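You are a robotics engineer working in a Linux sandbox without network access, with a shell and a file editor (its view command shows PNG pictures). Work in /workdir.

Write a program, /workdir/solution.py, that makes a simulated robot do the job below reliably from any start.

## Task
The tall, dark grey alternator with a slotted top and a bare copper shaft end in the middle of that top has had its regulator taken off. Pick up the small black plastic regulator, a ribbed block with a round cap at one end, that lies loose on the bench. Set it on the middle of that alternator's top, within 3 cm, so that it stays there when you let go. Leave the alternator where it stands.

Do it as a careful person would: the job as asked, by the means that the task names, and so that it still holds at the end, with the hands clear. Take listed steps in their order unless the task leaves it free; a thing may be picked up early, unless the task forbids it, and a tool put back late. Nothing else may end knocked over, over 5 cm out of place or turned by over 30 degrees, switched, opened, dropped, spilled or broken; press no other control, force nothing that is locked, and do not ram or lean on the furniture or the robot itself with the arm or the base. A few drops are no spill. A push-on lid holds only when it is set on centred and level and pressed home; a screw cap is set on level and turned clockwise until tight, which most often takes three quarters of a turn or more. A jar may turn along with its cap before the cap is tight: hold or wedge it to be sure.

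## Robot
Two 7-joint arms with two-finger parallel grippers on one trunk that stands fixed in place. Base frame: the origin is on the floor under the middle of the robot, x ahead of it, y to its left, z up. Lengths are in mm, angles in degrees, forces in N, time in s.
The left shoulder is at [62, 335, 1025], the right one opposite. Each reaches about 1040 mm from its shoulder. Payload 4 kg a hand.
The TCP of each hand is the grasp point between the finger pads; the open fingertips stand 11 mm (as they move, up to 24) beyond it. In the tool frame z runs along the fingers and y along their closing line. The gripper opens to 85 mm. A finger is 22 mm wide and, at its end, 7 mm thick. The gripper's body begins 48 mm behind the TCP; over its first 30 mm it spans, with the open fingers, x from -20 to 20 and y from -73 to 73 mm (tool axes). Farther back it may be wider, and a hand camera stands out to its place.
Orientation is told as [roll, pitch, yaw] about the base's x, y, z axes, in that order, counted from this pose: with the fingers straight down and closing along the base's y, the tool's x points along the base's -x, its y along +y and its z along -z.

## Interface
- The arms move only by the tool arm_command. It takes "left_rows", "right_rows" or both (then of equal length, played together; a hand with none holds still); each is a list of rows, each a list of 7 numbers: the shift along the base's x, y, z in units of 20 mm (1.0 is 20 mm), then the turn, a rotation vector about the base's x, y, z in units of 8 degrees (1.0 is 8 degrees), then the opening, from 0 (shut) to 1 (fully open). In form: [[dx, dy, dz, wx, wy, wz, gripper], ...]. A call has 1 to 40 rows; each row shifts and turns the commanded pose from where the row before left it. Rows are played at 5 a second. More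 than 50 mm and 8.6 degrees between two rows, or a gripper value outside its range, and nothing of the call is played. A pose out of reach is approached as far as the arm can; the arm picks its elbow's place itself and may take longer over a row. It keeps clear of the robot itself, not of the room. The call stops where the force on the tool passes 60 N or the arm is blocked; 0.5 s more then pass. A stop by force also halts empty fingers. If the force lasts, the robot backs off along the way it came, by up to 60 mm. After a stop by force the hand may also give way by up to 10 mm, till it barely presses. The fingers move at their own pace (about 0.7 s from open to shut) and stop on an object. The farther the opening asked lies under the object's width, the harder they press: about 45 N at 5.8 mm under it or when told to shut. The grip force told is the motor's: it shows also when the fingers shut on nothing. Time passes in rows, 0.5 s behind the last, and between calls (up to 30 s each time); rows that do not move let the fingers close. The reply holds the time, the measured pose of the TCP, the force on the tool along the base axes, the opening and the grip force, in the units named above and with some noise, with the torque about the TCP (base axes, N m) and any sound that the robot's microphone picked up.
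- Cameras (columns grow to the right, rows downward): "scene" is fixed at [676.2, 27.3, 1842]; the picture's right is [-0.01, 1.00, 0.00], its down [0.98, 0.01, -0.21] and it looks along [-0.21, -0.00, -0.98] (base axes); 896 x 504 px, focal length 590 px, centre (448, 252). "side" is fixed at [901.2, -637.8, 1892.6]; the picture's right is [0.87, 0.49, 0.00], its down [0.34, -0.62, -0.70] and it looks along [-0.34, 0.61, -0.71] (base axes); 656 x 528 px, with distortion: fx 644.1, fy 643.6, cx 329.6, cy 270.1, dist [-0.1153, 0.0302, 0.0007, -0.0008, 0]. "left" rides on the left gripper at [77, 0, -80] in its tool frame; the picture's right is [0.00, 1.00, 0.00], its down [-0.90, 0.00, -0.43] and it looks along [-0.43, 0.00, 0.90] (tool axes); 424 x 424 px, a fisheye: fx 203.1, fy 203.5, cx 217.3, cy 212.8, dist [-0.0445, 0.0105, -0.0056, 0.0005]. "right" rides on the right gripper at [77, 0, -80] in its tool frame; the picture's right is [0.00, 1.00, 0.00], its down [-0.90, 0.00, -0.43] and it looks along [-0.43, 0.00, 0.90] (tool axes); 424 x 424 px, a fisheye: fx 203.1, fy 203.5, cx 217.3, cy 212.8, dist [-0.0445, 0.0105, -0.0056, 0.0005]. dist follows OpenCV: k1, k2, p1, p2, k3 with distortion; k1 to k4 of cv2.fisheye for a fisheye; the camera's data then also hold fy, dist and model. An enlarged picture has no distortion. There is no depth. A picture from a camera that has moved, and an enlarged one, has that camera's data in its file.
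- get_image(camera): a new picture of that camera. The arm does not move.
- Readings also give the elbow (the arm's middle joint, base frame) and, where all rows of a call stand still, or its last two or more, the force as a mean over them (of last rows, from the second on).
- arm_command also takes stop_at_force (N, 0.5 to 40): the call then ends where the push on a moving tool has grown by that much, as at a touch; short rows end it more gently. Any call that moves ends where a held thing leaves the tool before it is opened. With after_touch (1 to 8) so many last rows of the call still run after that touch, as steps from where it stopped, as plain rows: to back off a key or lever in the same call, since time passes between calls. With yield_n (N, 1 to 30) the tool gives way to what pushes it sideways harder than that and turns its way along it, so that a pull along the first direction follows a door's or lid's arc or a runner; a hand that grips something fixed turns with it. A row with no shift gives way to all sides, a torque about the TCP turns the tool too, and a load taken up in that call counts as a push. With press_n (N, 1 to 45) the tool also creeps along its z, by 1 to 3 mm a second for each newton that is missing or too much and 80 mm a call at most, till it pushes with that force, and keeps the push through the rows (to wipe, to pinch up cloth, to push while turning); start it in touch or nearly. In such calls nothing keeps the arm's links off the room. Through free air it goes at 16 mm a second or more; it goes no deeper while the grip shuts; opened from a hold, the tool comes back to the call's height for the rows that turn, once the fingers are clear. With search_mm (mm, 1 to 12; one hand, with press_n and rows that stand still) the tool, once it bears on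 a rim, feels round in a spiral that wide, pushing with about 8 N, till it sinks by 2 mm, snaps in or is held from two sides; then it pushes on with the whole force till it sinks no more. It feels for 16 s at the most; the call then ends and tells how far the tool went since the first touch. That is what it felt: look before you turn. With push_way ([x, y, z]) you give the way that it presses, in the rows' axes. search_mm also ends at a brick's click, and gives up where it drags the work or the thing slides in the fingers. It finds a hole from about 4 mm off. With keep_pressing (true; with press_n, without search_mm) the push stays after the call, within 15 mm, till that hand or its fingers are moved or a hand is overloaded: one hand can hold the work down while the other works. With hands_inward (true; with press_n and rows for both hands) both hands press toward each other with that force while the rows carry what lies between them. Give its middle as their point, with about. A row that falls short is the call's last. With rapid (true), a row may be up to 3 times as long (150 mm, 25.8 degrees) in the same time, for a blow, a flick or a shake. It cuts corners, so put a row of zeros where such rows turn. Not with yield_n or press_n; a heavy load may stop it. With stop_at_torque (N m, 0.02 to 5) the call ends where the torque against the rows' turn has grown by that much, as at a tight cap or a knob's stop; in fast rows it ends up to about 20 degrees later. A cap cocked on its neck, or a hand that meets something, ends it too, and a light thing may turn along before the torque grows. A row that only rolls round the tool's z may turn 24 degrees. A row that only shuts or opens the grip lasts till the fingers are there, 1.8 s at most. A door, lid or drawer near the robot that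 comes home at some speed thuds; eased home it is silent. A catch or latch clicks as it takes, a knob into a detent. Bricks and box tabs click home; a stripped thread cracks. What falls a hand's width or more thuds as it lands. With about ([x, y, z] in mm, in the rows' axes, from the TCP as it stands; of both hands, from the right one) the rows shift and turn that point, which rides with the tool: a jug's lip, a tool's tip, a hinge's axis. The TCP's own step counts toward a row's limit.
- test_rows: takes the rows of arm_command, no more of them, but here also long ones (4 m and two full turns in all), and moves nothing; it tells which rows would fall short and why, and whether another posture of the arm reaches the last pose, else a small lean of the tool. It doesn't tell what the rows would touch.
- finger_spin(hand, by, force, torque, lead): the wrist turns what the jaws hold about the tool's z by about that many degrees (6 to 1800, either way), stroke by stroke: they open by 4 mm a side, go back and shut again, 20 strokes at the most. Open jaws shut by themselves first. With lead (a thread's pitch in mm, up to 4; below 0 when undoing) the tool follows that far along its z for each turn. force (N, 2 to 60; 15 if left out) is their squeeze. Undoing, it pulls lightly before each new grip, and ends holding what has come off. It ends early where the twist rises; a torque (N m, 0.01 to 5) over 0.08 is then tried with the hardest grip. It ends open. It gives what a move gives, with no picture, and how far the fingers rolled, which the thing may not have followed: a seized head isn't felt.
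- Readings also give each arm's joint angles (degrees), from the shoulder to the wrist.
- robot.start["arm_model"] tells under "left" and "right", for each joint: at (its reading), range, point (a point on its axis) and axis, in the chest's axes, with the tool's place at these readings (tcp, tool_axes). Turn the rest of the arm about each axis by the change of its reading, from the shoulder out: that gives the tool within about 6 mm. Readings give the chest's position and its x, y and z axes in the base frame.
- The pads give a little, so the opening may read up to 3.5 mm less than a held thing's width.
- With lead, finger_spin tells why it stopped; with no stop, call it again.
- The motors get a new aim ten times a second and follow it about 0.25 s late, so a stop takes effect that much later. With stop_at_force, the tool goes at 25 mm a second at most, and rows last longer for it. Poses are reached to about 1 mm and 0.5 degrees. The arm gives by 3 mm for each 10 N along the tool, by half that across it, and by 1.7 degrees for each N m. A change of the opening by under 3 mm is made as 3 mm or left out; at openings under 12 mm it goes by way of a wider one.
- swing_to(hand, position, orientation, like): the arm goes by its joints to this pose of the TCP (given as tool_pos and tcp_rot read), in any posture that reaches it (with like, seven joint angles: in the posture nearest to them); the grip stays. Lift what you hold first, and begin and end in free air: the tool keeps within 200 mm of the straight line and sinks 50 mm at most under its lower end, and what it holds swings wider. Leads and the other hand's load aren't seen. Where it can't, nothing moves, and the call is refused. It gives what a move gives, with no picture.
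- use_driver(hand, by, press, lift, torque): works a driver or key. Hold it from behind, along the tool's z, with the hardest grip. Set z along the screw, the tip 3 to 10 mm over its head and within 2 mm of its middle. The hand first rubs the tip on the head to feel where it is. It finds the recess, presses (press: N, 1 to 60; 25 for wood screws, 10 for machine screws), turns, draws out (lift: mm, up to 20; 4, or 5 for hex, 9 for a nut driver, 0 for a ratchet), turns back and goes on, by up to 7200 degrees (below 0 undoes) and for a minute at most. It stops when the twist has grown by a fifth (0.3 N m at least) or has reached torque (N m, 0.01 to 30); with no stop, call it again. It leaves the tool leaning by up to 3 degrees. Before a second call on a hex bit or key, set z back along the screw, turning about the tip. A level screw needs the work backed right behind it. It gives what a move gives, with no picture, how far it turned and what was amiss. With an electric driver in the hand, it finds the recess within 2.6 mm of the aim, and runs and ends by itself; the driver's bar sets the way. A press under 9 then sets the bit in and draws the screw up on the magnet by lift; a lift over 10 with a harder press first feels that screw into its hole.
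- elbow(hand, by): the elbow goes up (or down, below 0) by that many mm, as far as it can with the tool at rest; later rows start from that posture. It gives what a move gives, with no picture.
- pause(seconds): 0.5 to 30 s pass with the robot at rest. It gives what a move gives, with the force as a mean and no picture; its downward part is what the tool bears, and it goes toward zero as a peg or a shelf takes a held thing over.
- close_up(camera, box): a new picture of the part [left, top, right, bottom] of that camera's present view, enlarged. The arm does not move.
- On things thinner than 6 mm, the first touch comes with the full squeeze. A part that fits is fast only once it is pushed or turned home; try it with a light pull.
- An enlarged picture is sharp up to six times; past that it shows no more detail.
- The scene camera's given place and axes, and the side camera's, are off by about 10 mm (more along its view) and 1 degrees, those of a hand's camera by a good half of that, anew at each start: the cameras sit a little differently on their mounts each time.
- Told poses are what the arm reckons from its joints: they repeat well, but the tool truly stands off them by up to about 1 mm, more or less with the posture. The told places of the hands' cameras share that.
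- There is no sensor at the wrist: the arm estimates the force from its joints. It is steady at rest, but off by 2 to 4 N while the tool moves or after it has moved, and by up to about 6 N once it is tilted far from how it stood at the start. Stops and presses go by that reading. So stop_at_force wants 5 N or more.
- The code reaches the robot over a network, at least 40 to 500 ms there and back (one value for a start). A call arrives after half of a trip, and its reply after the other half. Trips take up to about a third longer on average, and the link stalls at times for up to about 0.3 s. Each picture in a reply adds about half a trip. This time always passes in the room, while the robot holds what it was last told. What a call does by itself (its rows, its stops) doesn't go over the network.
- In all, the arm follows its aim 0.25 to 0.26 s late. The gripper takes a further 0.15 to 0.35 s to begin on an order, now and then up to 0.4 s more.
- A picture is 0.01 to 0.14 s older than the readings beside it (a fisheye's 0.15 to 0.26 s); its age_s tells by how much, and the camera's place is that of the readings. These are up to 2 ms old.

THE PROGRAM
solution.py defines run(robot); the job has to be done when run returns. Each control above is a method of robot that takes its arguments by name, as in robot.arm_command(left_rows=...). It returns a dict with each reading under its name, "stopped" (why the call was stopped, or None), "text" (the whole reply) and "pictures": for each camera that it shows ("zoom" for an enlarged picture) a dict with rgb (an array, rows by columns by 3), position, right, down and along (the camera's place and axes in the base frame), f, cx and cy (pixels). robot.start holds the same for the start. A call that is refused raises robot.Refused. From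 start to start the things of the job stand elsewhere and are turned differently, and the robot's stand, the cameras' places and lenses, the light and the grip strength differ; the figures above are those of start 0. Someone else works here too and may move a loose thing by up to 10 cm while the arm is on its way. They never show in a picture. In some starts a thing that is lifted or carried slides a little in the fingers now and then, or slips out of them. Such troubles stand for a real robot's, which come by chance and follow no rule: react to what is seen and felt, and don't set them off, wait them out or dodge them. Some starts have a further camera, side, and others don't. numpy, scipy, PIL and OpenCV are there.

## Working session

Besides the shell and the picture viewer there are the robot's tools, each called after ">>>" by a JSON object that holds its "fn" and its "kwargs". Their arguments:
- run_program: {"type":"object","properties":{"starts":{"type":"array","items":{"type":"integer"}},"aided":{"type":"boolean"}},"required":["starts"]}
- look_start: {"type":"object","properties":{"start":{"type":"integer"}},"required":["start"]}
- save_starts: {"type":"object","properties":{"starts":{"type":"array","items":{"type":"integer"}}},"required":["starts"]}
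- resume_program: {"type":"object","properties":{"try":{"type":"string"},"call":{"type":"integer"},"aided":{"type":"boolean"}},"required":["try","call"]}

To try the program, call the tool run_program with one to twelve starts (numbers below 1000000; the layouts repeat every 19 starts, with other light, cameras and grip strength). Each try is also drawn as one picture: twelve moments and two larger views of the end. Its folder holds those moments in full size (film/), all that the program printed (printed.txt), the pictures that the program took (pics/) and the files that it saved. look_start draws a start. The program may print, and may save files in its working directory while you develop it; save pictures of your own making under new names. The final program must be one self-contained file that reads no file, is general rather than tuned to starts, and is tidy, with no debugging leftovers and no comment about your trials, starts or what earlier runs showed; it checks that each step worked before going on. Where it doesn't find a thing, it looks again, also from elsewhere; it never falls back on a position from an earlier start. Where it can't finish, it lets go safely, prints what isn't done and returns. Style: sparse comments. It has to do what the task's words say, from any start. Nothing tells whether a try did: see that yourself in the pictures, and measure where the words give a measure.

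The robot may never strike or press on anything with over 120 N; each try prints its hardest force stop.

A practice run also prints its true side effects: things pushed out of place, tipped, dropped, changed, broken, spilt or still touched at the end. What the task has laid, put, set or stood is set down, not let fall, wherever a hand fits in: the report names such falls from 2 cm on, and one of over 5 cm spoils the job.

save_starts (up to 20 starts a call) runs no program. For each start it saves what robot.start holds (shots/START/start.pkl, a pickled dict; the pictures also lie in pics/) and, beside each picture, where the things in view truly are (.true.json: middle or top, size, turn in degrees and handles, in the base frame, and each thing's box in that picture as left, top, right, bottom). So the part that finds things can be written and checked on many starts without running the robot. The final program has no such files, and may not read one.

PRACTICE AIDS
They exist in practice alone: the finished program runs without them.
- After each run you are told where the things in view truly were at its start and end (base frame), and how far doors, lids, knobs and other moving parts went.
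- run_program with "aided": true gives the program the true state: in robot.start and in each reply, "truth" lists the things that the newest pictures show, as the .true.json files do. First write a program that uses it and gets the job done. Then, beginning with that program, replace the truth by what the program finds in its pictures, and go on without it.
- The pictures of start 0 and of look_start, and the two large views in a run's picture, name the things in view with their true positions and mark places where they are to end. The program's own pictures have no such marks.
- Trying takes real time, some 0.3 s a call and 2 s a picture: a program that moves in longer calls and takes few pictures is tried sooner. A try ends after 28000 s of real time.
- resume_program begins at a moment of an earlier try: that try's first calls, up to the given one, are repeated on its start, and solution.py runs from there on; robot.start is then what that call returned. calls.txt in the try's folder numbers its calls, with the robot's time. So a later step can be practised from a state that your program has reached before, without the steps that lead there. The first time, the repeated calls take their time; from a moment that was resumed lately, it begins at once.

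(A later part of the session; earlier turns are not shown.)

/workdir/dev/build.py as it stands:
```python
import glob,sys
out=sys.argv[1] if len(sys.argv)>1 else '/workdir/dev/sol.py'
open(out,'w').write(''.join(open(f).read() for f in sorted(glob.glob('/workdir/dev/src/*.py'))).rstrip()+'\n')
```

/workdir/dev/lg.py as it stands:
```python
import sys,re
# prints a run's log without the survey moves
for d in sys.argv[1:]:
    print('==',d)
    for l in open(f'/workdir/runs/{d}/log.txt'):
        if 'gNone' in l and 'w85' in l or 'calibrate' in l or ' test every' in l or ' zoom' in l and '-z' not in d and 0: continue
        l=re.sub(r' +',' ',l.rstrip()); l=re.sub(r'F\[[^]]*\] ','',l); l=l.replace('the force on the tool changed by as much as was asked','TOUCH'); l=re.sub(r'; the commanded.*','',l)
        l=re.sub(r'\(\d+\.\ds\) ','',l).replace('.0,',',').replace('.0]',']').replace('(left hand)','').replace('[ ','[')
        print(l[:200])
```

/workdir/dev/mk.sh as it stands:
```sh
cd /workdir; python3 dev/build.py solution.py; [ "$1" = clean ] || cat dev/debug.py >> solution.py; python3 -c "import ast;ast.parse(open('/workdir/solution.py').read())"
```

```bash
cd /workdir; sh dev/mk.sh clean; wc -l solution.py; awk 'length>120' solution.py | head; md5sum solution.py; python3 dev/lg.py 043_start94 | grep -v 'zoom\|elbow\|route\|likely\|lumps\|find_alt' | grep -v 'g15.*w85\| [13]v score\|gNone.*w84' | awk '!/15rows/ || /stopped/' | cut -c1-190 | head -120
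```

```text
1432 solution.py
88e03d2851c24bb9f437b807bb5668a1  solution.py
== 043_start94
 identify #47 2 views score 0.67 0.77 [647.9 125.1 889.5] tilt 168 true [[647, 126, 890], 109, 167]
 picks 6
 w42 [625.5 117.4 907.1] lean 45 az 198 low roll 63 slack 6.8 open 64
 w42 [624. 117. 908.3] lean 45 az 198 low roll 64 slack 8.6 open 64
 w42 [622.6 116.5 906.1] lean 55 az 198 flip roll -139 slack 9.9 open 64
#49 527.9s 6rows gNone [620.4 158.2 1220.6] lean 20 az 179 low q567 [23, 94, 154] w64.0 | reg [647, 126, 890] yaw 109.0 tilt 167
#52 541.5s 14rows g15 [588. 104.3 946.8] lean 45 az 198 low q567 [70, 45, 67] w64.0 | reg [647, 126, 890] yaw 109.0 tilt 167
#55 551.5s 4rows g10 [625.6 117.7 907.5] lean 45 az 198 low q567 [77, 40, 62] w64.0 | reg [647, 126, 890] yaw 109.0 tilt 167
#58 560.0s 6rows gNone [625.5 117.9 907.7] lean 45 az 198 low q567 [77, 40, 62] w42.0 | reg [647, 126, 890] yaw 109.0 tilt 167
#59 561.8s 7rows g12 [625.4 118.5 942.1] lean 45 az 198 low q567 [72, 42, 69] w30.8 | reg [643, 125, 890] yaw 110.0 tilt 167 stopped in row 2 : the held thing left the tool
>> Not yet: the regulator slipped from the fingers.
#60 563.3s 5rows gNone [625.4 118.5 942.2] lean 45 az 198 low q567 [72, 42, 69] w0.0 | reg [643, 125, 890] yaw 110.0 tilt 167
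#63 578.0s 10rows g15 [647.3 34.3 1212. ] lean 25 az 160 flip q567 [17, 89, 68] w0.0 | reg [643, 125, 890] yaw 110.0 tilt 167
 identify #110 2 views score 0.60 0.77 [643.1 123.8 891.1] tilt 168 true [[643, 125, 890], 110, 167]
 picks 5
 w42 [618. 114.6 912.5] lean 46 az 201 low roll 61 slack 9.4 open 64
 w42 [617.8 114.4 911.8] lean 46 az 201 low roll 62 slack 9.1 open 64
 w42 [618. 114.5 910.7] lean 58 az 202 flip roll -141 slack 9.0 open 64
#112 694.3s 6rows gNone [668.3 145.3 1232.7] lean 25 az 180 low q567 [20, 93, 98] w64.4 | reg [643, 125, 890] yaw 110.0 tilt 167
#117 716.7s 4rows g10 [618.2 114.9 911.9] lean 46 az 201 low q567 [74, 42, 61] w64.4 | reg [643, 125, 890] yaw 110.0 tilt 167
#120 725.5s 6rows gNone [618.1 115. 912. ] lean 46 az 201 low q567 [74, 42, 60] w42.0 | reg [644, 125, 890] yaw 110.0 tilt 167
#121 731.1s 7rows g12 [618.2 115.4 1039.7] lean 46 az 201 low q567 [58, 53, 84] w42.0 | reg [643, 125, 1018] yaw 110.0 tilt 168
 seat none
 righting [617.8 90.6 940.8] lean 72 az 126 flip merit -33 tilt 75
>> Not yet: there is no free way for the hand.
#122 737.4s 5rows gNone [618. 115.3 1039.3] lean 46 az 201 low q567 [58, 53, 84] w42.0 | reg [643, 125, 1018] yaw 110.0 tilt 168
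#125 749.1s 6rows g15 [646.1 33.6 1211.5] lean 25 az 160 flip q567 [14, 88, 68] w42.0 | reg [660, 32, 1181] yaw 170.0 tilt 136
#127 753.5s 1rows gNone [623.6 22. 1234.7] lean 28 az 170 low q567 [28, 90, 152] w41.6 | reg [638, 18, 1204] yaw 73.0 tilt 166
#130 756.6s 3rows gNone [608. 128.9 1224. ] lean 33 az 185 low q567 [28, 75, 140] w41.6 | reg [626, 129, 1195] yaw 87.0 tilt 172
#133 759.6s 3rows gNone [619.3 219.9 1230.8] lean 20 az 180 low q567 [17, 93, 162] w41.6 | reg [630, 219, 1198] yaw 83.0 tilt 158
#136 762.3s 4rows gNone [636.9 331.9 1222.4] lean 33 az 172 low q567 [2, 66, 166] w41.6 | reg [654, 328, 1193] yaw 92.0 tilt 166
#139 765.7s 8rows gNone [668.7 186.8 1244.3] lean 25 az 180 low q567 [16, 93, 102] w41.6 | reg [683, 184, 1213] yaw 140.0 tilt 142
#142 768.3s 4rows gNone [645.5 93.6 1221.9] lean 25 az 160 flip q567 [9, 86, 75] w41.6 | reg [661, 86, 1191] yaw 165.0 tilt 125
#145 772.2s 11rows gNone [578.6 269.9 1240.1] lean 12 az 181 flip q567 [2, 104, 33] w38.8 | reg [590, 272, 1200] yaw -134.0 tilt 121
#148 775.3s 7rows gNone [630.5 31.2 1221.6] lean 32 az 151 flip q567 [0, 72, 2] w38.8 | reg [653, 24, 1187] yaw -117.0 tilt 100
#151 777.5s 3rows gNone [664.5 129.1 1221.8] lean 30 az 159 flip q567 [-1, 75, 2] w38.8 | reg [687, 125, 1187] yaw -108.0 tilt 101
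#154 780.0s 4rows gNone [683.9 220.1 1221.8] lean 30 az 180 flip q567 [3, 77, -11] w38.8 | reg [706, 224, 1187] yaw -88.0 tilt 102
#157 783.1s 7rows gNone [694.2 286. 1225. ] lean 28 az 200 flip q567 [4, 86, -44] w38.8 | reg [711, 297, 1188] yaw -51.0 tilt 106
#160 786.6s 8rows gNone [624.7 245. 1230.6] lean 20 az 180 flip q567 [-7, 92, -84] w38.8 | reg [635, 247, 1190] yaw -16.0 tilt 128
 seat none
 righting [615.9 99.4 932.6] lean 80 az 186 flip merit -30 tilt 68
#166 832.6s 12rows g15 [616.6 100.7 968. ] lean 80 az 186 flip q567 [127, 55, -169] w38.4 | reg [658, 108, 964] yaw -71.0 tilt 52
#167 833.4s 1rows g15 [616.4 98.7 969.6] lean 80 az 186 flip q567 [126, 56, -168] w38.4 | reg [658, 107, 966] yaw -71.0 tilt 51
#169 839.3s 9rows g5 [615.7 99.7 922.9] lean 80 az 186 flip q567 [126, 66, -169] w38.4 | reg [658, 108, 919] yaw -71.0 tilt 50
#170 841.6s 6rows gNone [616.4 99.4 921.6] lean 80 az 186 flip q567 [126, 66, -169] w52.4 | reg [653, 116, 894] yaw -52.0 tilt 0
#171 844.4s 3rows g15 [562.2 93.3 931.6] lean 80 az 186 flip q567 [120, 69, -169] w52.4 | reg [653, 116, 894] yaw -52.0 tilt 0
>> Not yet: the regulator had to be set down for a new grasp.
#176 865.4s 12rows g15 [624.5 183.3 1220.3] lean 20 az 180 flip q567 [4, 91, -95] w52.4 | reg [653, 116, 894] yaw -52.0 tilt 0
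 identify #224 2 views score 0.82 0.72 [652.8 115.2 894.3] tilt 0 true [[653, 116, 894], -52, 0]
 picks 12
 w42 [642.9 107.8 910. ] lean 17 az 218 flip roll -76 slack 8.8 open 64
 w42 [642.3 107.8 911. ] lean 18 az 216 flip roll -77 slack 10.2 open 64
 w42 [648.1 109.8 910.2] lean 17 az 198 low roll 127 slack 10.3 open 64
#226 995.0s 6rows gNone [599.7 119. 1229.2] lean 20 az 180 low q567 [28, 97, 148] w64.4 | reg [653, 116, 894] yaw -52.0 tilt 0
#231 1013.0s 9rows g15 [629.8 97.3 961.6] lean 17 az 219 flip q567 [8, 68, -68] w64.4 | reg [653, 116, 894] yaw -52.0 tilt 0
#234 1022.4s 4rows g10 [643.5 107.7 909.1] lean 17 az 219 flip q567 [8, 60, -69] w64.4 | reg [653, 116, 894] yaw -52.0 tilt 0
#237 1031.6s 6rows gNone [643.5 107.5 909.6] lean 17 az 219 flip q567 [8, 60, -69] w42.0 | reg [654, 116, 894] yaw -52.0 tilt 0
#238 1032.5s 1rows g12 [643.1 107.8 917.5] lean 17 az 219 flip q567 [8, 62, -69] w42.0 | reg [653, 116, 902] yaw -52.0 tilt 0
 seat [618.2 -58.9 1053.4] lean 17 az 187 flip
#240 1047.8s 12rows g15 [618.4 -59.4 1089.2] lean 17 az 186 flip q567 [8, 92, -44] w42.0 | reg [631, -58, 1074] yaw -84.0 tilt 0
 fit_held #242 scores 0.58 0.77 sight 1.00 err [-0.4 -2.2 0.7] tilt 0/1 yaw -84/-84.0
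 search alt score 0.73 [624.4 -60. 1025.1] rpy [0. 0. 11.2]
 seat [617. -59.6 1053.4] lean 17 az 187 flip
#245 1057.8s 1rows g15 [617.2 -59.5 1089.4] lean 17 az 187 flip q567 [8, 92, -44] w42.0 | reg [630, -58, 1074] yaw -84.0 tilt 0
#247 1063.4s 9rows g5 [616.4 -59.3 1052.5] lean 17 az 187 flip q567 [9, 83, -46] w42.0 | reg [629, -58, 1037] yaw -84.0 tilt 0 stopped in row 7 : TOUCH
 sits_alike True
 balanced True
#250 1066.7s 6rows gNone [616.5 -59.4 1052.6] lean 17 az 187 flip q567 [9, 84, -46] w56.0 | reg [629, -58, 1037] yaw -84.0 tilt 0
#251 1069.5s 3rows g15 [600.3 -62. 1105. ] lean 17 az 187 flip q567 [8, 93, -45] w56.0 | reg [629, -58, 1037] yaw -84.0 tilt 0
#255 1080.7s 3rows g15 [630.7 -28.3 1210.9] lean 32 az 150 flip q567 [5, 73, -4] w56.0 | reg [629, -58, 1037] yaw -84.0 tilt 0
 fit_regulator #257 2v score 1.69 err [-0.9 -1.7 -1.1] tilt 1/0 yaw -84/-84.0
 fit_regulator #257 2v score 1.69 err [-0.9 -1.7 -1. ] tilt 1/0 yaw -84/-84.0
>> Done: the regulator rests on the alternator, 4 mm from the middle.
peak ['VmHWM:\t 470840 kB']
```

```bash
cd /workdir; cat dev/src/7_job.py
```

```text
# The arm

def tool_pose(reply, hand):
    T = pose(reply[hand + "_tool_pos"])
    T[:3, :3] = Rotation.from_euler("xyz", reply[hand + "_tcp_rot"], degrees=True).as_matrix()
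    return T @ turn("y", 180)


def rows(poses, opening):
    shifts, turns = np.diff(poses[:, :3, 3], axis=0), turn_between(poses[:-1], poses[1:])
    return np.c_[shifts / 20, turns / 8, np.full(len(shifts), opening / OPEN)].tolist()


def near(A, B, distance, angle):
    return norm(A[:3, 3] - B[:3, 3]) < distance and norm(turn_between(A, B)) < angle


def park_right_arm(robot):
    parked = pose([300, -620, 1220]) @ turn("z", -80) @ turn("y", 180)
    tool = tool_pose(robot.pause(seconds=0.5), "right")
    if not near(tool, parked, 20, 10):
        reply = robot.arm_command(right_rows=rows(np.array([tool, *legs([tool, parked], 35, 6)]), OPEN))
        if tool_pose(reply, "right")[1, 3] > -330:
            raise Trouble("the right arm is in the way")


class Arm(Limb):
    """The left arm and its camera."""

    def __init__(self, robot):
        super().__init__(np.add(robot.start["arm_model"]["left"]["point"][1], robot.start["chest position"]))
        self.robot, self.opening, self.offset = robot, OPEN, np.eye(4)
        self.lens = View(robot.start["pictures"]["left"], OPEN)
        self.read(robot.start)

    def read(self, reply):
        self.tool, self.width = tool_pose(reply, "left"), reply["left_grip_width"]
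        self.elbow, self.joints, self.stopped = reply["left_elbow"], reply["left_joint angles"], reply.get("stopped")

    def play(self, path, step, **guard):
        """Follows the path with the elbow up. Returns whether it got to the end."""
        poses = legs([self.tool, *path], step, 6)
        for i in range(0, len(poses), 15):
            stretch = np.array([self.tool, *legs([self.tool, *poses[i:i + 15]], step + 5, 8)])
            self.read(self.robot.arm_command(left_rows=rows(stretch, self.opening), **guard))
            if self.stopped or not near(self.tool, stretch[-1], 25, 15):
                return False
            sag = self.posture(self.tool)[1][2] - self.elbow[2]
            if sag > 20:
                self.read(self.robot.elbow(hand="left", by=float(sag)))
        return True

    def glide(self, goal):
        """Goes straight through free air, turning the way that keeps the last joint in its range."""
        twist = self.posture(goal)[3] - self.joints[6]
        self.play(twisted(self.tool, goal, twist, np.linspace(0, 1, int(abs(twist) / 90) + 2)[1:]), 40)
        if self.stopped:
            raise Trouble("the hand was stopped while looking round")

    def unflip(self):
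        """Swings the wrist back if it has flipped over."""
        q = self.joints
        if q[5] < 0:
            angles = Rotation.from_matrix((self.tool @ turn("y", 180))[:3, :3]).as_euler("xyz", degrees=True)
            self.read(self.robot.swing_to(hand="left", position=self.tool[:3, 3].tolist(), orientation=angles.tolist(),
                                          like=[*q[:4], q[4] % 360 - 180, -q[5], q[6] % 360 - 180]))

    def move(self, path, force=15):
        for way, tolerance in ((path, 1.5), (path[-1:], 3)):
            if not self.play(way, 20, stop_at_force=force):
                raise Trouble("the hand was stopped on its way")
            if near(self.tool, path[-1], tolerance, tolerance / 2):
                return
        raise Trouble("the hand fell short")

    def lower(self, T):
        """Sinks slowly to a little under T, or till it meets something."""
        self.play([shifted(T, -11 * UP)], 2, stop_at_force=5)

    def reaches(self, path):
        poses = np.array([self.tool, *path[::-1][::len(path) // 40 + 1][::-1]])
        return "short" not in self.robot.test_rows(left_rows=rows(poses, self.opening))["text"]

    def wait(self, count=2):
        self.read(self.robot.arm_command(left_rows=[[0.0] * 6 + [self.opening / OPEN]] * count))

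    def jaws(self, opening):
        self.opening = min(opening, OPEN)
        self.wait(6)

    def look(self, held):
        self.wait()
        return View(self.robot.get_image(camera="left")["pictures"]["left"], self.width, held, self.offset)

    def look_at(self, points):
        """An enlarged picture that shows these points, as far as they lie near the camera's axis."""
        self.wait()
        off = self.lens.pixels(apply(inv(self.tool @ CAMERA), points)) - self.lens.centre
        uv = self.lens.centre + unit(off) * np.minimum(norm(off, axis=1, keepdims=True), 155)
        half = max(np.ptp(uv, axis=0).max() / 2 + 6, 36)
        low = np.clip((uv.min(0) + uv.max(0)) / 2, half, len(self.lens.grey) - half) - half
        reply = self.robot.close_up(camera="left", box=[int(x) for x in (*low, *(low + 2 * half))])
        return View(reply["pictures"]["zoom"], self.width, None, self.offset)


# The job

# The camera's place and the tool's azimuth, lean and spin.
SURVEY = np.array([shifted(leaning(*stop[3:]) @ pose(-CAMERA[:3, 3]), stop[:3]) for stop in [
    (520, -20, 1260, 170, 28, 0), (500, 60, 1240, 185, 33, 0), (520, 160, 1270, 180, 20, 0),
    (530, 260, 1240, 172, 33, -20), (600, 60, 1290, 180, 25, -60), (600, -30, 1290, 160, 25, -100),
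    (620, 160, 1320, 180, 12, -140), (650, -40, 1320, 150, 32, -180), (690, 60, 1320, 160, 30, -180),
    (710, 160, 1320, 180, 30, -180), (710, 260, 1320, 200, 28, -200), (610, 260, 1300, 180, 20, -260)]])
SURVEY_SHIFTS = 2 * [(0, 0, 0), (0, 20, 0), (0, 60, 10), (-20, -40, 10), (-10, 80, 20), (-50, 0, 20)]


class Job:
    """Part is the regulator's pose where it lies, held its pose in the tool's frame; either may be None.

    Close holds the enlarged pictures from which that pose is known.
    """

    def __init__(self, robot):
        self.arm = Arm(robot)
        self.planner = self.alternator = self.part = self.held = self.was_free = self.last_known = None
        self.close, self.failed = [], []

    def load(self):
        return None if self.held is None else apply(self.held, REGULATOR_SKIN[::6])

    def body(self):
        hand = hand_points(round(self.arm.width))
        return hand if self.held is None else np.vstack([hand, self.load()])

    def travel(self, goal):
        start, body = self.arm.tool, self.body()
        path, left = self.planner.route(start, goal, body, self.part, self.load())
        if left < min(TIGHTEST, self.planner.slack(start, body) - 3):
            raise Trouble("there is no free way for the hand")
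        self.arm.move(path)

    def withdraw(self):
        """Goes up to a near one of the survey's poses, by a free way or else by the freest."""
        arm, routes = self.arm, []
        goals = SURVEY[arm.reach(SURVEY) > 0]
        far = arm.twist(arm.tool, goals) + norm(goals[:, :3, 3] - arm.tool[:3, 3], axis=1)
        for goal in goals[np.argsort(far)[:4]]:
            routes.append(self.planner.route(arm.tool, goal, self.body(), self.part, self.load()))
            if routes[-1][1] > 0:
                break
        arm.move(max(routes, key=lambda route: route[1])[0])
        arm.unflip()

    def survey(self, shift):
        arm, views = self.arm, []
        if self.planner:
            self.withdraw()
        if self.held is None:
            arm.opening = OPEN
        for stop in shifted(SURVEY, shift):
            arm.glide(stop)
            views.append(arm.look(self.held))
        arm.offset, points = calibrate(views)
        room = Room(views, points[:, 2])
        self.planner, self.part = Planner(room, arm.shoulder), None
        alternator = find_alternator(room, views, self.alternator)
        if alternator is None:
            raise Trouble("the alternator was not found")
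        self.alternator = alternator
        if self.held is None:
            self.locate(room, views)
        room.replace(alternator, [pin(0, 0, 72, -26, 25, sides=24)], 0, apply(alternator, TOP_SKIN))

    def locate(self, room, views):
        """Looks closely at the likely places, each from two of the survey's poses, till the regulator is known."""
        guesses = likely_places(room, views)
        if self.was_free is not None:
            guesses[1:1] = new_lumps(room, self.was_free, self.last_known)
        for guess in guesses:
            point, self.close = middle(guess), []
            fit = [v for v in best_views(room, views, point, 12)
                   if unit(point - v.eye) @ v.pose[:3, 2] > 0.78 and self.arm.reach(v.tool) > 0]
            for view in fit[:1] + [v for v in fit if unit(point - v.eye) @ unit(point - fit[0].eye) < 0.97][:1]:
                self.travel(view.tool)
                self.close.append(self.arm.look_at(point + polar(55, np.arange(0, 360, 45))))
            self.part = identify(guess, self.close, room.bench) if self.close else None
            if self.part is not None:
                room.replace(self.part, REGULATOR.parts, 10, leads_beside(self.part, views + self.close))
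                self.was_free, self.last_known = room.distance > 5, middle(self.part)
                return
        raise Trouble("the regulator was not found")

    def follow(self, spread, least=0.45):
        """Looks for the regulator where it was last. Returns how it has moved."""
        last, view = self.part, self.arm.look_at(apply(self.part, OUTLINE.corners))
        part, score = fit_regulator(last, [view], spread)
        aside = np.cross(middle(part) - middle(last), unit(middle(last) - view.eye))
        still = norm(aside) < 3.5 and near(part, last, 8, 4)
        if score < (least if still else 1):
            self.part = None
            raise Trouble("the regulator is no longer where it was")
        self.close = [*self.close[-2:], view] if still else [view]
        self.part = max((fit_regulator(T, self.close, spread / 2) for T in (part, last)), key=lambda f: f[1])[0]
        return self.part @ inv(last)

    def approach(self):
        """Brings the open hand before the regulator. Returns the grasp and the width to be held."""
        arm, planner = self.arm, self.planner
        for grasp, width in planner.picks(self.part, self.alternator, arm.posture(arm.tool)[3], self.failed):
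            opening = planner.opening(grasp, width)
            path, left = planner.route(arm.tool, backed(grasp, STAND_OFF), hand_points(opening), self.part)
            if left > TIGHTEST and arm.reaches([*path, grasp, shifted(grasp, LIFT * UP)]):
                arm.jaws(opening)
                arm.move(path)
                return grasp, width
        raise Trouble("there is no room to grasp the regulator")

    def pick(self):
        arm = self.arm
        for _ in range(4):
            planned, width = self.approach()
            grasp = self.follow(LYING) @ planned
            if near(grasp, planned, 6, 6):
                break
        else:
            raise Trouble("the regulator does not lie still")
        opening = arm.opening
        try:
            arm.move([backed(grasp, STAND_OFF - 10), grasp], 10)
            if not near(self.follow(LYING / 2) @ grasp, grasp, 5, 6):
                raise Trouble("the regulator has moved")
            arm.jaws(0)
            if not -6 < arm.width - width < 4:
                raise Trouble("the fingers missed the regulator")
        except Trouble:
            self.failed.append(grasp)
            arm.jaws(opening)
            arm.play([backed(arm.tool, STAND_OFF)], 20, stop_at_force=15)
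            raise
        self.held, self.part, self.close = inv(arm.tool) @ self.part, None, []
        arm.play([self.planner.risen(arm.tool, self.body())], 20, stop_at_force=12)
        if arm.width < width - 8:
            raise Trouble("the regulator slipped from the fingers")

    def measure(self, afresh=True):
        """Looks how the regulator sits in the fingers. Returns whether it was seen there."""
        view = self.arm.look_at(apply(self.arm.tool @ self.held, OUTLINE.corners))
        if self.arm.width < 8:
            raise Trouble("the regulator slipped from the fingers")
        alike = bool(self.close) and sits_alike(self.held, [*self.close, view])
        held = fit_held(self.held, view) if afresh or not alike else None
        if held is not None:
            self.held, self.close = held, [view]
        return alike or held is not None

    def sight_alternator(self):
        view = self.arm.look_at(apply(self.alternator, polar(55, np.arange(0, 360, 30), -15)))
        view.free = view.free_of(view.tool @ self.held, REGULATOR.parts)
        if ALTERNATOR.edges(self.alternator, view)[2].sum() > 80:
            alternator, score = ALTERNATOR.search(self.alternator, [view], STANDING)
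            if score < 0.2:
                raise Trouble("the alternator is no longer where it was")
            self.alternator = alternator

    def seat(self, margin):
        """The tool pose at which the regulator sits on the shaft, or None."""
        tool, merit = self.planner.placing(self.alternator, self.held, self.arm.width, self.arm.tool, margin)
        return tool if np.isfinite(merit) else None

    def balanced(self):
        part = inv(self.alternator) @ self.arm.tool @ self.held
        off = apply(part, BALANCE[None])[0] - SEAT
        return norm(off[:2]) < 3 and -8 < off[2] < 5 and tilt(part) < 10

    def release(self):
        arm = self.arm
        self.part, self.held, self.close, self.last_known = arm.tool @ self.held, None, [], arm.tool[:3, 3]
        arm.jaws(arm.width + RELEASE)
        arm.move([backed(arm.tool, STAND_OFF)])

    def place(self):
        """Lowers the regulator till it touches the shaft, and lets go once it is seen in balance there."""
        arm, seat = self.arm, self.seat(0.6)
        for _ in range(6):
            if seat is None:
                break
            hover = shifted(seat, HOVER * UP)
            if near(arm.tool, hover, 22, 18):
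                arm.move([hover])
                arm.lower(seat)
                if self.measure(afresh=False) and self.balanced():
                    return self.release()
                arm.move([hover])
            else:
                self.travel(hover)
            if not self.measure():
                break
            self.sight_alternator()
            seat = self.seat(0)
        self.put_down()
        raise Trouble("the regulator had to be set down for a new grasp")

    def put_down(self):
        arm = self.arm
        place = self.planner.open_place(arm.tool[:3, 3])
        tool, merit = self.planner.righting(place, self.held, arm.width, arm.tool, 12000)
        if not np.isfinite(merit):
            raise Trouble("there is no room to set the regulator down")
        self.travel(shifted(tool, HOVER * UP))
        arm.lower(tool)
        self.release()

    def off_middle(self):
        part = inv(self.alternator) @ self.part
        return norm(middle(part)[:2]) if abs(middle(part)[2] - 10) < 15 and tilt(part) < 40 else np.inf

    def check(self):
        self.follow(LOOSE)
        self.withdraw()
        self.follow(LOOSE, 0.9)
        if self.off_middle() > 22:
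            raise Trouble("the regulator lies off the middle")

    def feel(self):
        """Notes whether the regulator has left the fingers."""
        if self.held is not None:
            self.arm.wait(5)
            if self.arm.width < 8:
                self.held, self.last_known = None, self.arm.tool[:3, 3]


def run(robot):
    job = Job(robot)
    for shift in SURVEY_SHIFTS:
        try:
            park_right_arm(robot)
            job.survey(shift)
            if job.held is None and job.off_middle() > 22:
                job.pick()
            if job.held is not None:
                job.place()
            job.check()
            print(f"Done: the regulator rests on the alternator, {job.off_middle():.0f} mm from the middle.")
            return
        except Exception as trouble:
            print(f"Not yet: {trouble}.")
            job.feel()
    try:
        if job.held is not None:
            job.put_down()
        if job.planner:
            job.withdraw()
    except Exception as trouble:
        print(f"The hand is not clear: {trouble}.")
    print("Not done: the regulator is not known to rest on the middle of the alternator.")
```

>>> {"fn": "run_program", "kwargs": {"starts": [97,98,99,100,101,102]}}

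```text
start 97: the program ran to its end; ended at 356 s after 135 calls; force stops 0; side effects: none; picture: runs/044_start97/film.png
truly, at the start (base frame, mm): spare regulator middle [699.0, 95.0, 894.0], turned -178.0 degrees; dirty alternator middle [675.0, -58.0, 956.0], turned -78.0 degrees; red test probe middle [584.0, 51.0, 885.0], turned -22.0 degrees; black test probe middle [619.0, -11.0, 885.0], turned -26.0 degrees; red test lead middle [551.0, 85.0, 831.0]
truly, at the end (base frame, mm): spare regulator middle [678.0, -61.0, 1037.0], turned 179.0 degrees; dirty alternator middle [675.0, -58.0, 956.0], turned -78.0 degrees; wrench socket middle [787.0, 163.0, 1070.0], turned to 0.0 degrees (shut 0.0, open 360.0); cordless impact wrench middle [819.0, 43.0, 1013.0], turned 105.0 degrees; black test probe middle [619.0, -11.0, 885.0], turned -26.0 degrees; red test probe middle [584.0, 51.0, 885.0], turned -22.0 degrees; battery release button middle [811.0, 74.0, 914.0], slid to -0.0 (shut 0.0, open 2.0); multimeter dial middle [703.0, 212.0, 915.0], turned to 0.0 degrees (shut -100.0, open 100.0); wrench battery middle [824.0, 27.0, 901.0], turned 105.0 degrees; yellow hold button middle [728.0, 234.0, 912.0], slid to -0.0 (shut 0.0, open 2.0); digital multimeter middle [712.0, 213.0, 901.0], turned -86.0 degrees; small nut middle [804.0, -40.0, 882.0], turned -90.0 degrees; vented cover middle [789.0, -105.0, 891.0], turned -82.0 degrees; red test lead middle [551.0, 85.0, 831.0]; red spray button middle [777.0, 384.0, 1079.0], slid to -0.0 (shut 0.0, open 2.0); claw rotor middle [951.0, -43.0, 944.0], turned -120.0 degrees
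truly, parts that move: wrench trigger slides from 0 (shut) to 7 (open) mm: -0 at the start, -0 to -0 on the way, -0 at the end; wrench socket turns from 0 (shut) to 360 (open) degrees: 0 at the start, 0 to 0 on the way, 0 at the end; battery release button slides from 0 (shut) to 2 (open) mm: -0 at the start, -0 to -0 on the way, -0 at the end; multimeter dial turns from -100 (shut) to 100 (open) degrees: 0 at the start, 0 to 0 on the way, 0 at the end; yellow hold button slides from 0 (shut) to 2 (open) mm: -0 at the start, -0 to -0 on the way, -0 at the end; red spray button slides from 0 (shut) to 2 (open) mm: -0 at the start, -0 to -0 on the way, -0 at the end; red tin lid turns from 0 (shut) to 180 (open) degrees: 180 at the start, 180 to 180 on the way, 180 at the end
Not yet: the regulator is no longer where it was.
Done: the regulator rests on the alternator, 3 mm from the middle.

start 98: the program ran to its end; ended at 227 s after 80 calls; force stops 0; side effects: none; picture: runs/044_start98/film.png
truly, at the start (base frame, mm): spare regulator middle [720.0, 95.0, 894.0], turned -9.0 degrees; dirty alternator middle [675.0, -58.0, 956.0], turned -78.0 degrees; black test probe middle [619.0, -11.0, 885.0], turned -26.0 degrees; red test probe middle [584.0, 51.0, 885.0], turned -22.0 degrees; hand impact driver middle [659.0, -314.0, 895.0], turned -75.0 degrees
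truly, at the end (base frame, mm): spare regulator middle [678.0, -56.0, 1037.0], turned 2.0 degrees; dirty alternator middle [675.0, -58.0, 956.0], turned -78.0 degrees; wrench socket middle [787.0, 163.0, 1070.0], turned to 0.0 degrees (shut 0.0, open 360.0); cordless impact wrench middle [819.0, 43.0, 1013.0], turned 105.0 degrees; black test probe middle [619.0, -11.0, 885.0], turned -26.0 degrees; red test probe middle [584.0, 51.0, 885.0], turned -22.0 degrees; battery release button middle [811.0, 74.0, 914.0], slid to -0.0 (shut 0.0, open 2.0); multimeter dial middle [703.0, 212.0, 915.0], turned to 0.0 degrees (shut -100.0, open 100.0); wrench battery middle [824.0, 26.0, 901.0], turned 105.0 degrees; digital multimeter middle [712.0, 213.0, 901.0], turned -86.0 degrees; small nut middle [804.0, -40.0, 882.0], turned -90.0 degrees; vented cover middle [789.0, -105.0, 891.0], turned -82.0 degrees; red test lead middle [551.0, 85.0, 831.0]; red spray button middle [777.0, 384.0, 1079.0], slid to -0.0 (shut 0.0, open 2.0); claw rotor middle [951.0, -43.0, 944.0], turned -120.0 degrees; flat bit middle [652.0, 296.0, 890.0], turned -114.0 degrees
truly, parts that move: wrench trigger slides from 0 (shut) to 7 (open) mm: -0 at the start, -0 to -0 on the way, -0 at the end; wrench socket turns from 0 (shut) to 360 (open) degrees: 0 at the start, 0 to 0 on the way, 0 at the end; battery release button slides from 0 (shut) to 2 (open) mm: -0 at the start, -0 to -0 on the way, -0 at the end; multimeter dial turns from -100 (shut) to 100 (open) degrees: 0 at the start, 0 to 0 on the way, 0 at the end; red spray button slides from 0 (shut) to 2 (open) mm: -0 at the start, -0 to -0 on the way, -0 at the end; red tin lid turns from 0 (shut) to 180 (open) degrees: 180 at the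 start, 180 to 180 on the way, 180 at the end
Done: the regulator rests on the alternator, 3 mm from the middle.

start 99: the program ran to its end; ended at 241 s after 80 calls; force stops 0; side effects: none; picture: runs/044_start99/film.png
truly, at the start (base frame, mm): spare regulator middle [667.0, 98.0, 894.0], turned 8.0 degrees; dirty alternator middle [625.0, -58.0, 956.0], turned -78.0 degrees; black test probe middle [569.0, -11.0, 885.0], turned -26.0 degrees; red test probe middle [534.0, 51.0, 885.0], turned -22.0 degrees; hand impact driver middle [609.0, -314.0, 895.0], turned -75.0 degrees; wrench socket middle [737.0, 163.0, 1070.0], turned to 0.0 degrees (shut 0.0, open 360.0); red test lead middle [501.0, 85.0, 831.0]; cross bit middle [563.0, 310.0, 890.0], turned -103.0 degrees; cross bit middle [563.0, 324.0, 890.0], turned -105.0 degrees; red tool tin middle [571.0, 312.0, 892.0], turned -19.0 degrees; multimeter dial middle [653.0, 212.0, 915.0], turned to 0.0 degrees (shut -100.0, open 100.0); flat bit middle [602.0, 296.0, 890.0], turned -114.0 degrees; flat bit middle [601.0, 307.0, 890.0], turned -117.0 degrees; red screwdriver middle [615.0, -391.0, 893.0], turned -74.0 degrees; black test lead middle [501.0, 54.0, 806.0]
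truly, at the end (base frame, mm): spare regulator middle [628.0, -57.0, 1037.0], turned 51.0 degrees; dirty alternator middle [625.0, -58.0, 956.0], turned -78.0 degrees; cordless impact wrench middle [769.0, 43.0, 1013.0], turned 105.0 degrees; wrench socket middle [737.0, 163.0, 1070.0], turned to 0.0 degrees (shut 0.0, open 360.0); black test probe middle [569.0, -11.0, 885.0], turned -26.0 degrees; vented cover middle [739.0, -105.0, 891.0], turned -82.0 degrees; wrench battery middle [774.0, 26.0, 901.0], turned 105.0 degrees; red test probe middle [534.0, 51.0, 885.0], turned -22.0 degrees; small nut middle [754.0, -40.0, 882.0], turned -90.0 degrees; claw rotor middle [901.0, -43.0, 944.0], turned -120.0 degrees; multimeter dial middle [653.0, 212.0, 915.0], turned to 0.0 degrees (shut -100.0, open 100.0); plain cover middle [842.0, -166.0, 898.0], turned -89.0 degrees; front housing middle [878.0, -15.0, 900.0], turned -90.0 degrees; digital multimeter middle [662.0, 213.0, 901.0], turned -86.0 degrees; big LED bulb middle [979.0, 72.0, 996.0], turned -90.0 degrees; rear housing middle [785.0, -278.0, 917.0], turned 98.0 degrees
truly, parts that move: wrench socket turns from 0 (shut) to 360 (open) degrees: 0 at the start, 0 to 0 on the way, 0 at the end; multimeter dial turns from -100 (shut) to 100 (open) degrees: 0 at the start, 0 to 0 on the way, 0 at the end; wrench trigger slides from 0 (shut) to 7 (open) mm: -0 at the start, -0 to -0 on the way, -0 at the end; red spray button slides from 0 (shut) to 2 (open) mm: -0 at the start, -0 to -0 on the way, -0 at the end; red tin lid turns from 0 (shut) to 180 (open) degrees: 180 at the start, 180 to 180 on the way, 180 at the end; battery release button slides from 0 (shut) to 2 (open) mm: -0 at the start, -0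 to -0 on the way, -0 at the end
Done: the regulator rests on the alternator, 3 mm from the middle.

start 100: the program ran to its end; ended at 211 s after 79 calls; force stops 0; side effects: none; picture: runs/044_start100/film.png
truly, at the start (base frame, mm): spare regulator middle [744.0, 110.0, 894.0], turned -162.0 degrees; dirty alternator middle [725.0, -58.0, 956.0], turned -78.0 degrees; red test probe middle [634.0, 51.0, 885.0], turned -22.0 degrees; red test lead middle [601.0, 85.0, 831.0]
truly, at the end (base frame, mm): spare regulator middle [729.0, -58.0, 1037.0], turned -135.0 degrees; dirty alternator middle [725.0, -58.0, 956.0], turned -78.0 degrees; cordless impact wrench middle [869.0, 43.0, 1013.0], turned 105.0 degrees; wrench socket middle [837.0, 163.0, 1070.0], turned to 0.0 degrees (shut 0.0, open 360.0); black test probe middle [669.0, -11.0, 885.0], turned -26.0 degrees; red test probe middle [634.0, 51.0, 885.0], turned -22.0 degrees; vented cover middle [839.0, -105.0, 891.0], turned -82.0 degrees; red test lead middle [601.0, 85.0, 831.0]; small nut middle [854.0, -40.0, 882.0], turned -90.0 degrees; wrench battery middle [874.0, 26.0, 901.0], turned 105.0 degrees; multimeter dial middle [753.0, 212.0, 915.0], turned to 0.0 degrees (shut -100.0, open 100.0); black test lead middle [601.0, 54.0, 806.0]; digital multimeter middle [762.0, 213.0, 901.0], turned -86.0 degrees; hand impact driver middle [709.0, -314.0, 895.0], turned -75.0 degrees
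truly, parts that move: wrench trigger slides from 0 (shut) to 7 (open) mm: -0 at the start, -0 to -0 on the way, -0 at the end; wrench socket turns from 0 (shut) to 360 (open) degrees: 0 at the start, 0 to 0 on the way, 0 at the end; multimeter dial turns from -100 (shut) to 100 (open) degrees: 0 at the start, 0 to 0 on the way, 0 at the end; red spray button slides from 0 (shut) to 2 (open) mm: -0 at the start, -0 to -0 on the way, -0 at the end; red tin lid turns from 0 (shut) to 180 (open) degrees: 180 at the start, 180 to 180 on the way, 180 at the end; battery release button slides from 0 (shut) to 2 (open) mm: -0 at the start, -0 to -0 on the way, -0 at the end
Done: the regulator rests on the alternator, 3 mm from the middle.

start 101: the program ran to its end; ended at 220 s after 79 calls; force stops 0; side effects: none; picture: runs/044_start101/film.png
truly, at the start (base frame, mm): spare regulator middle [752.0, 117.0, 894.0], turned 110.0 degrees; dirty alternator middle [725.0, -58.0, 956.0], turned -78.0 degrees; red test probe middle [634.0, 51.0, 885.0], turned -22.0 degrees
truly, at the end (base frame, mm): spare regulator middle [727.0, -57.0, 1037.0], turned 86.0 degrees; dirty alternator middle [725.0, -58.0, 956.0], turned -78.0 degrees; cordless impact wrench middle [869.0, 43.0, 1013.0], turned 105.0 degrees; wrench socket middle [837.0, 163.0, 1070.0], turned to 0.0 degrees (shut 0.0, open 360.0); black test probe middle [669.0, -11.0, 885.0], turned -26.0 degrees; red test probe middle [634.0, 51.0, 885.0], turned -22.0 degrees; vented cover middle [839.0, -105.0, 891.0], turned -82.0 degrees; battery release button middle [861.0, 74.0, 914.0], slid to -0.0 (shut 0.0, open 2.0); red test lead middle [601.0, 85.0, 831.0]; small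 nut middle [854.0, -40.0, 882.0], turned -90.0 degrees; wrench battery middle [874.0, 26.0, 901.0], turned 105.0 degrees; multimeter dial middle [753.0, 212.0, 915.0], turned to 0.0 degrees (shut -100.0, open 100.0); black test lead middle [601.0, 54.0, 806.0]; digital multimeter middle [762.0, 213.0, 901.0], turned -86.0 degrees; yellow hold button middle [778.0, 234.0, 912.0], slid to -0.0 (shut 0.0, open 2.0); hand impact driver middle [709.0, -314.0, 895.0], turned -75.0 degrees
truly, parts that move: wrench socket turns from 0 (shut) to 360 (open) degrees: 0 at the start, 0 to 0 on the way, 0 at the end; battery release button slides from 0 (shut) to 2 (open) mm: -0 at the start, -0 to -0 on the way, -0 at the end; multimeter dial turns from -100 (shut) to 100 (open) degrees: 0 at the start, 0 to 0 on the way, 0 at the end; yellow hold button slides from 0 (shut) to 2 (open) mm: -0 at the start, -0 to -0 on the way, -0 at the end; red spray button slides from 0 (shut) to 2 (open) mm: -0 at the start, -0 to -0 on the way, -0 at the end; wrench trigger slides from 0 (shut) to 7 (open) mm: -0 at the start, -0 to -0 on the way, -0 at the end; red tin lid turns from 0 (shut) to 180 (open) degrees: 180 at the start, 180 to 180 on the way, 180 at the end
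Done: the regulator rests on the alternator, 1 mm from the middle.

start 102: the program ran to its end; ended at 215 s after 76 calls; force stops 0; side effects: none; picture: runs/044_start102/film.png
truly, at the start (base frame, mm): spare regulator middle [762.0, 128.0, 894.0], turned 79.0 degrees; dirty alternator middle [725.0, -8.0, 956.0], turned -78.0 degrees; red test probe middle [634.0, 101.0, 885.0], turned -22.0 degrees; cross bit middle [663.0, 360.0, 890.0], turned -103.0 degrees; red test lead middle [602.0, 135.0, 831.0]; cross bit middle [663.0, 374.0, 890.0], turned -105.0 degrees; red tool tin middle [671.0, 362.0, 892.0], turned -19.0 degrees; flat bit middle [702.0, 346.0, 890.0], turned -114.0 degrees; flat bit middle [701.0, 357.0, 890.0], turned -117.0 degrees; black test probe middle [669.0, 39.0, 885.0], turned -26.0 degrees; multimeter dial middle [753.0, 262.0, 915.0], turned to 0.0 degrees (shut -100.0, open 100.0); black test lead middle [602.0, 104.0, 806.0]
truly, at the end (base frame, mm): spare regulator middle [727.0, -7.0, 1037.0], turned 73.0 degrees; dirty alternator middle [725.0, -8.0, 956.0], turned -78.0 degrees; cordless impact wrench middle [870.0, 93.0, 1013.0], turned 105.0 degrees; black test probe middle [669.0, 39.0, 885.0], turned -26.0 degrees; wrench socket middle [837.0, 213.0, 1070.0], turned to 0.0 degrees (shut 0.0, open 360.0); red test probe middle [634.0, 101.0, 885.0], turned -22.0 degrees; vented cover middle [839.0, -55.0, 891.0], turned -82.0 degrees; small nut middle [854.0, 10.0, 882.0], turned -90.0 degrees; hand impact driver middle [709.0, -264.0, 895.0], turned -75.0 degrees; battery release button middle [861.0, 124.0, 914.0], slid to -0.0 (shut 0.0, open 2.0); wrench battery middle [874.0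, 76.0, 901.0], turned 105.0 degrees; red test lead middle [602.0, 135.0, 831.0]; black test lead middle [602.0, 104.0, 806.0]; multimeter dial middle [753.0, 262.0, 915.0], turned to 0.0 degrees (shut -100.0, open 100.0); rear housing middle [885.0, -228.0, 917.0], turned 98.0 degrees; plain cover middle [943.0, -116.0, 898.0], turned -89.0 degrees
truly, parts that move: multimeter dial turns from -100 (shut) to 100 (open) degrees: 0 at the start, 0 to 0 on the way, 0 at the end; wrench trigger slides from 0 (shut) to 7 (open) mm: -0 at the start, -0 to -0 on the way, -0 at the end; wrench socket turns from 0 (shut) to 360 (open) degrees: 0 at the start, 0 to 0 on the way, 0 at the end; battery release button slides from 0 (shut) to 2 (open) mm: -0 at the start, -0 to -0 on the way, -0 at the end; red spray button slides from 0 (shut) to 2 (open) mm: -0 at the start, -0 to -0 on the way, -0 at the end; red tin lid turns from 0 (shut) to 180 (open) degrees: 180 at the start, 180 to 180 on the way, 180 at the end
Done: the regulator rests on the alternator, 1 mm from the middle.
```

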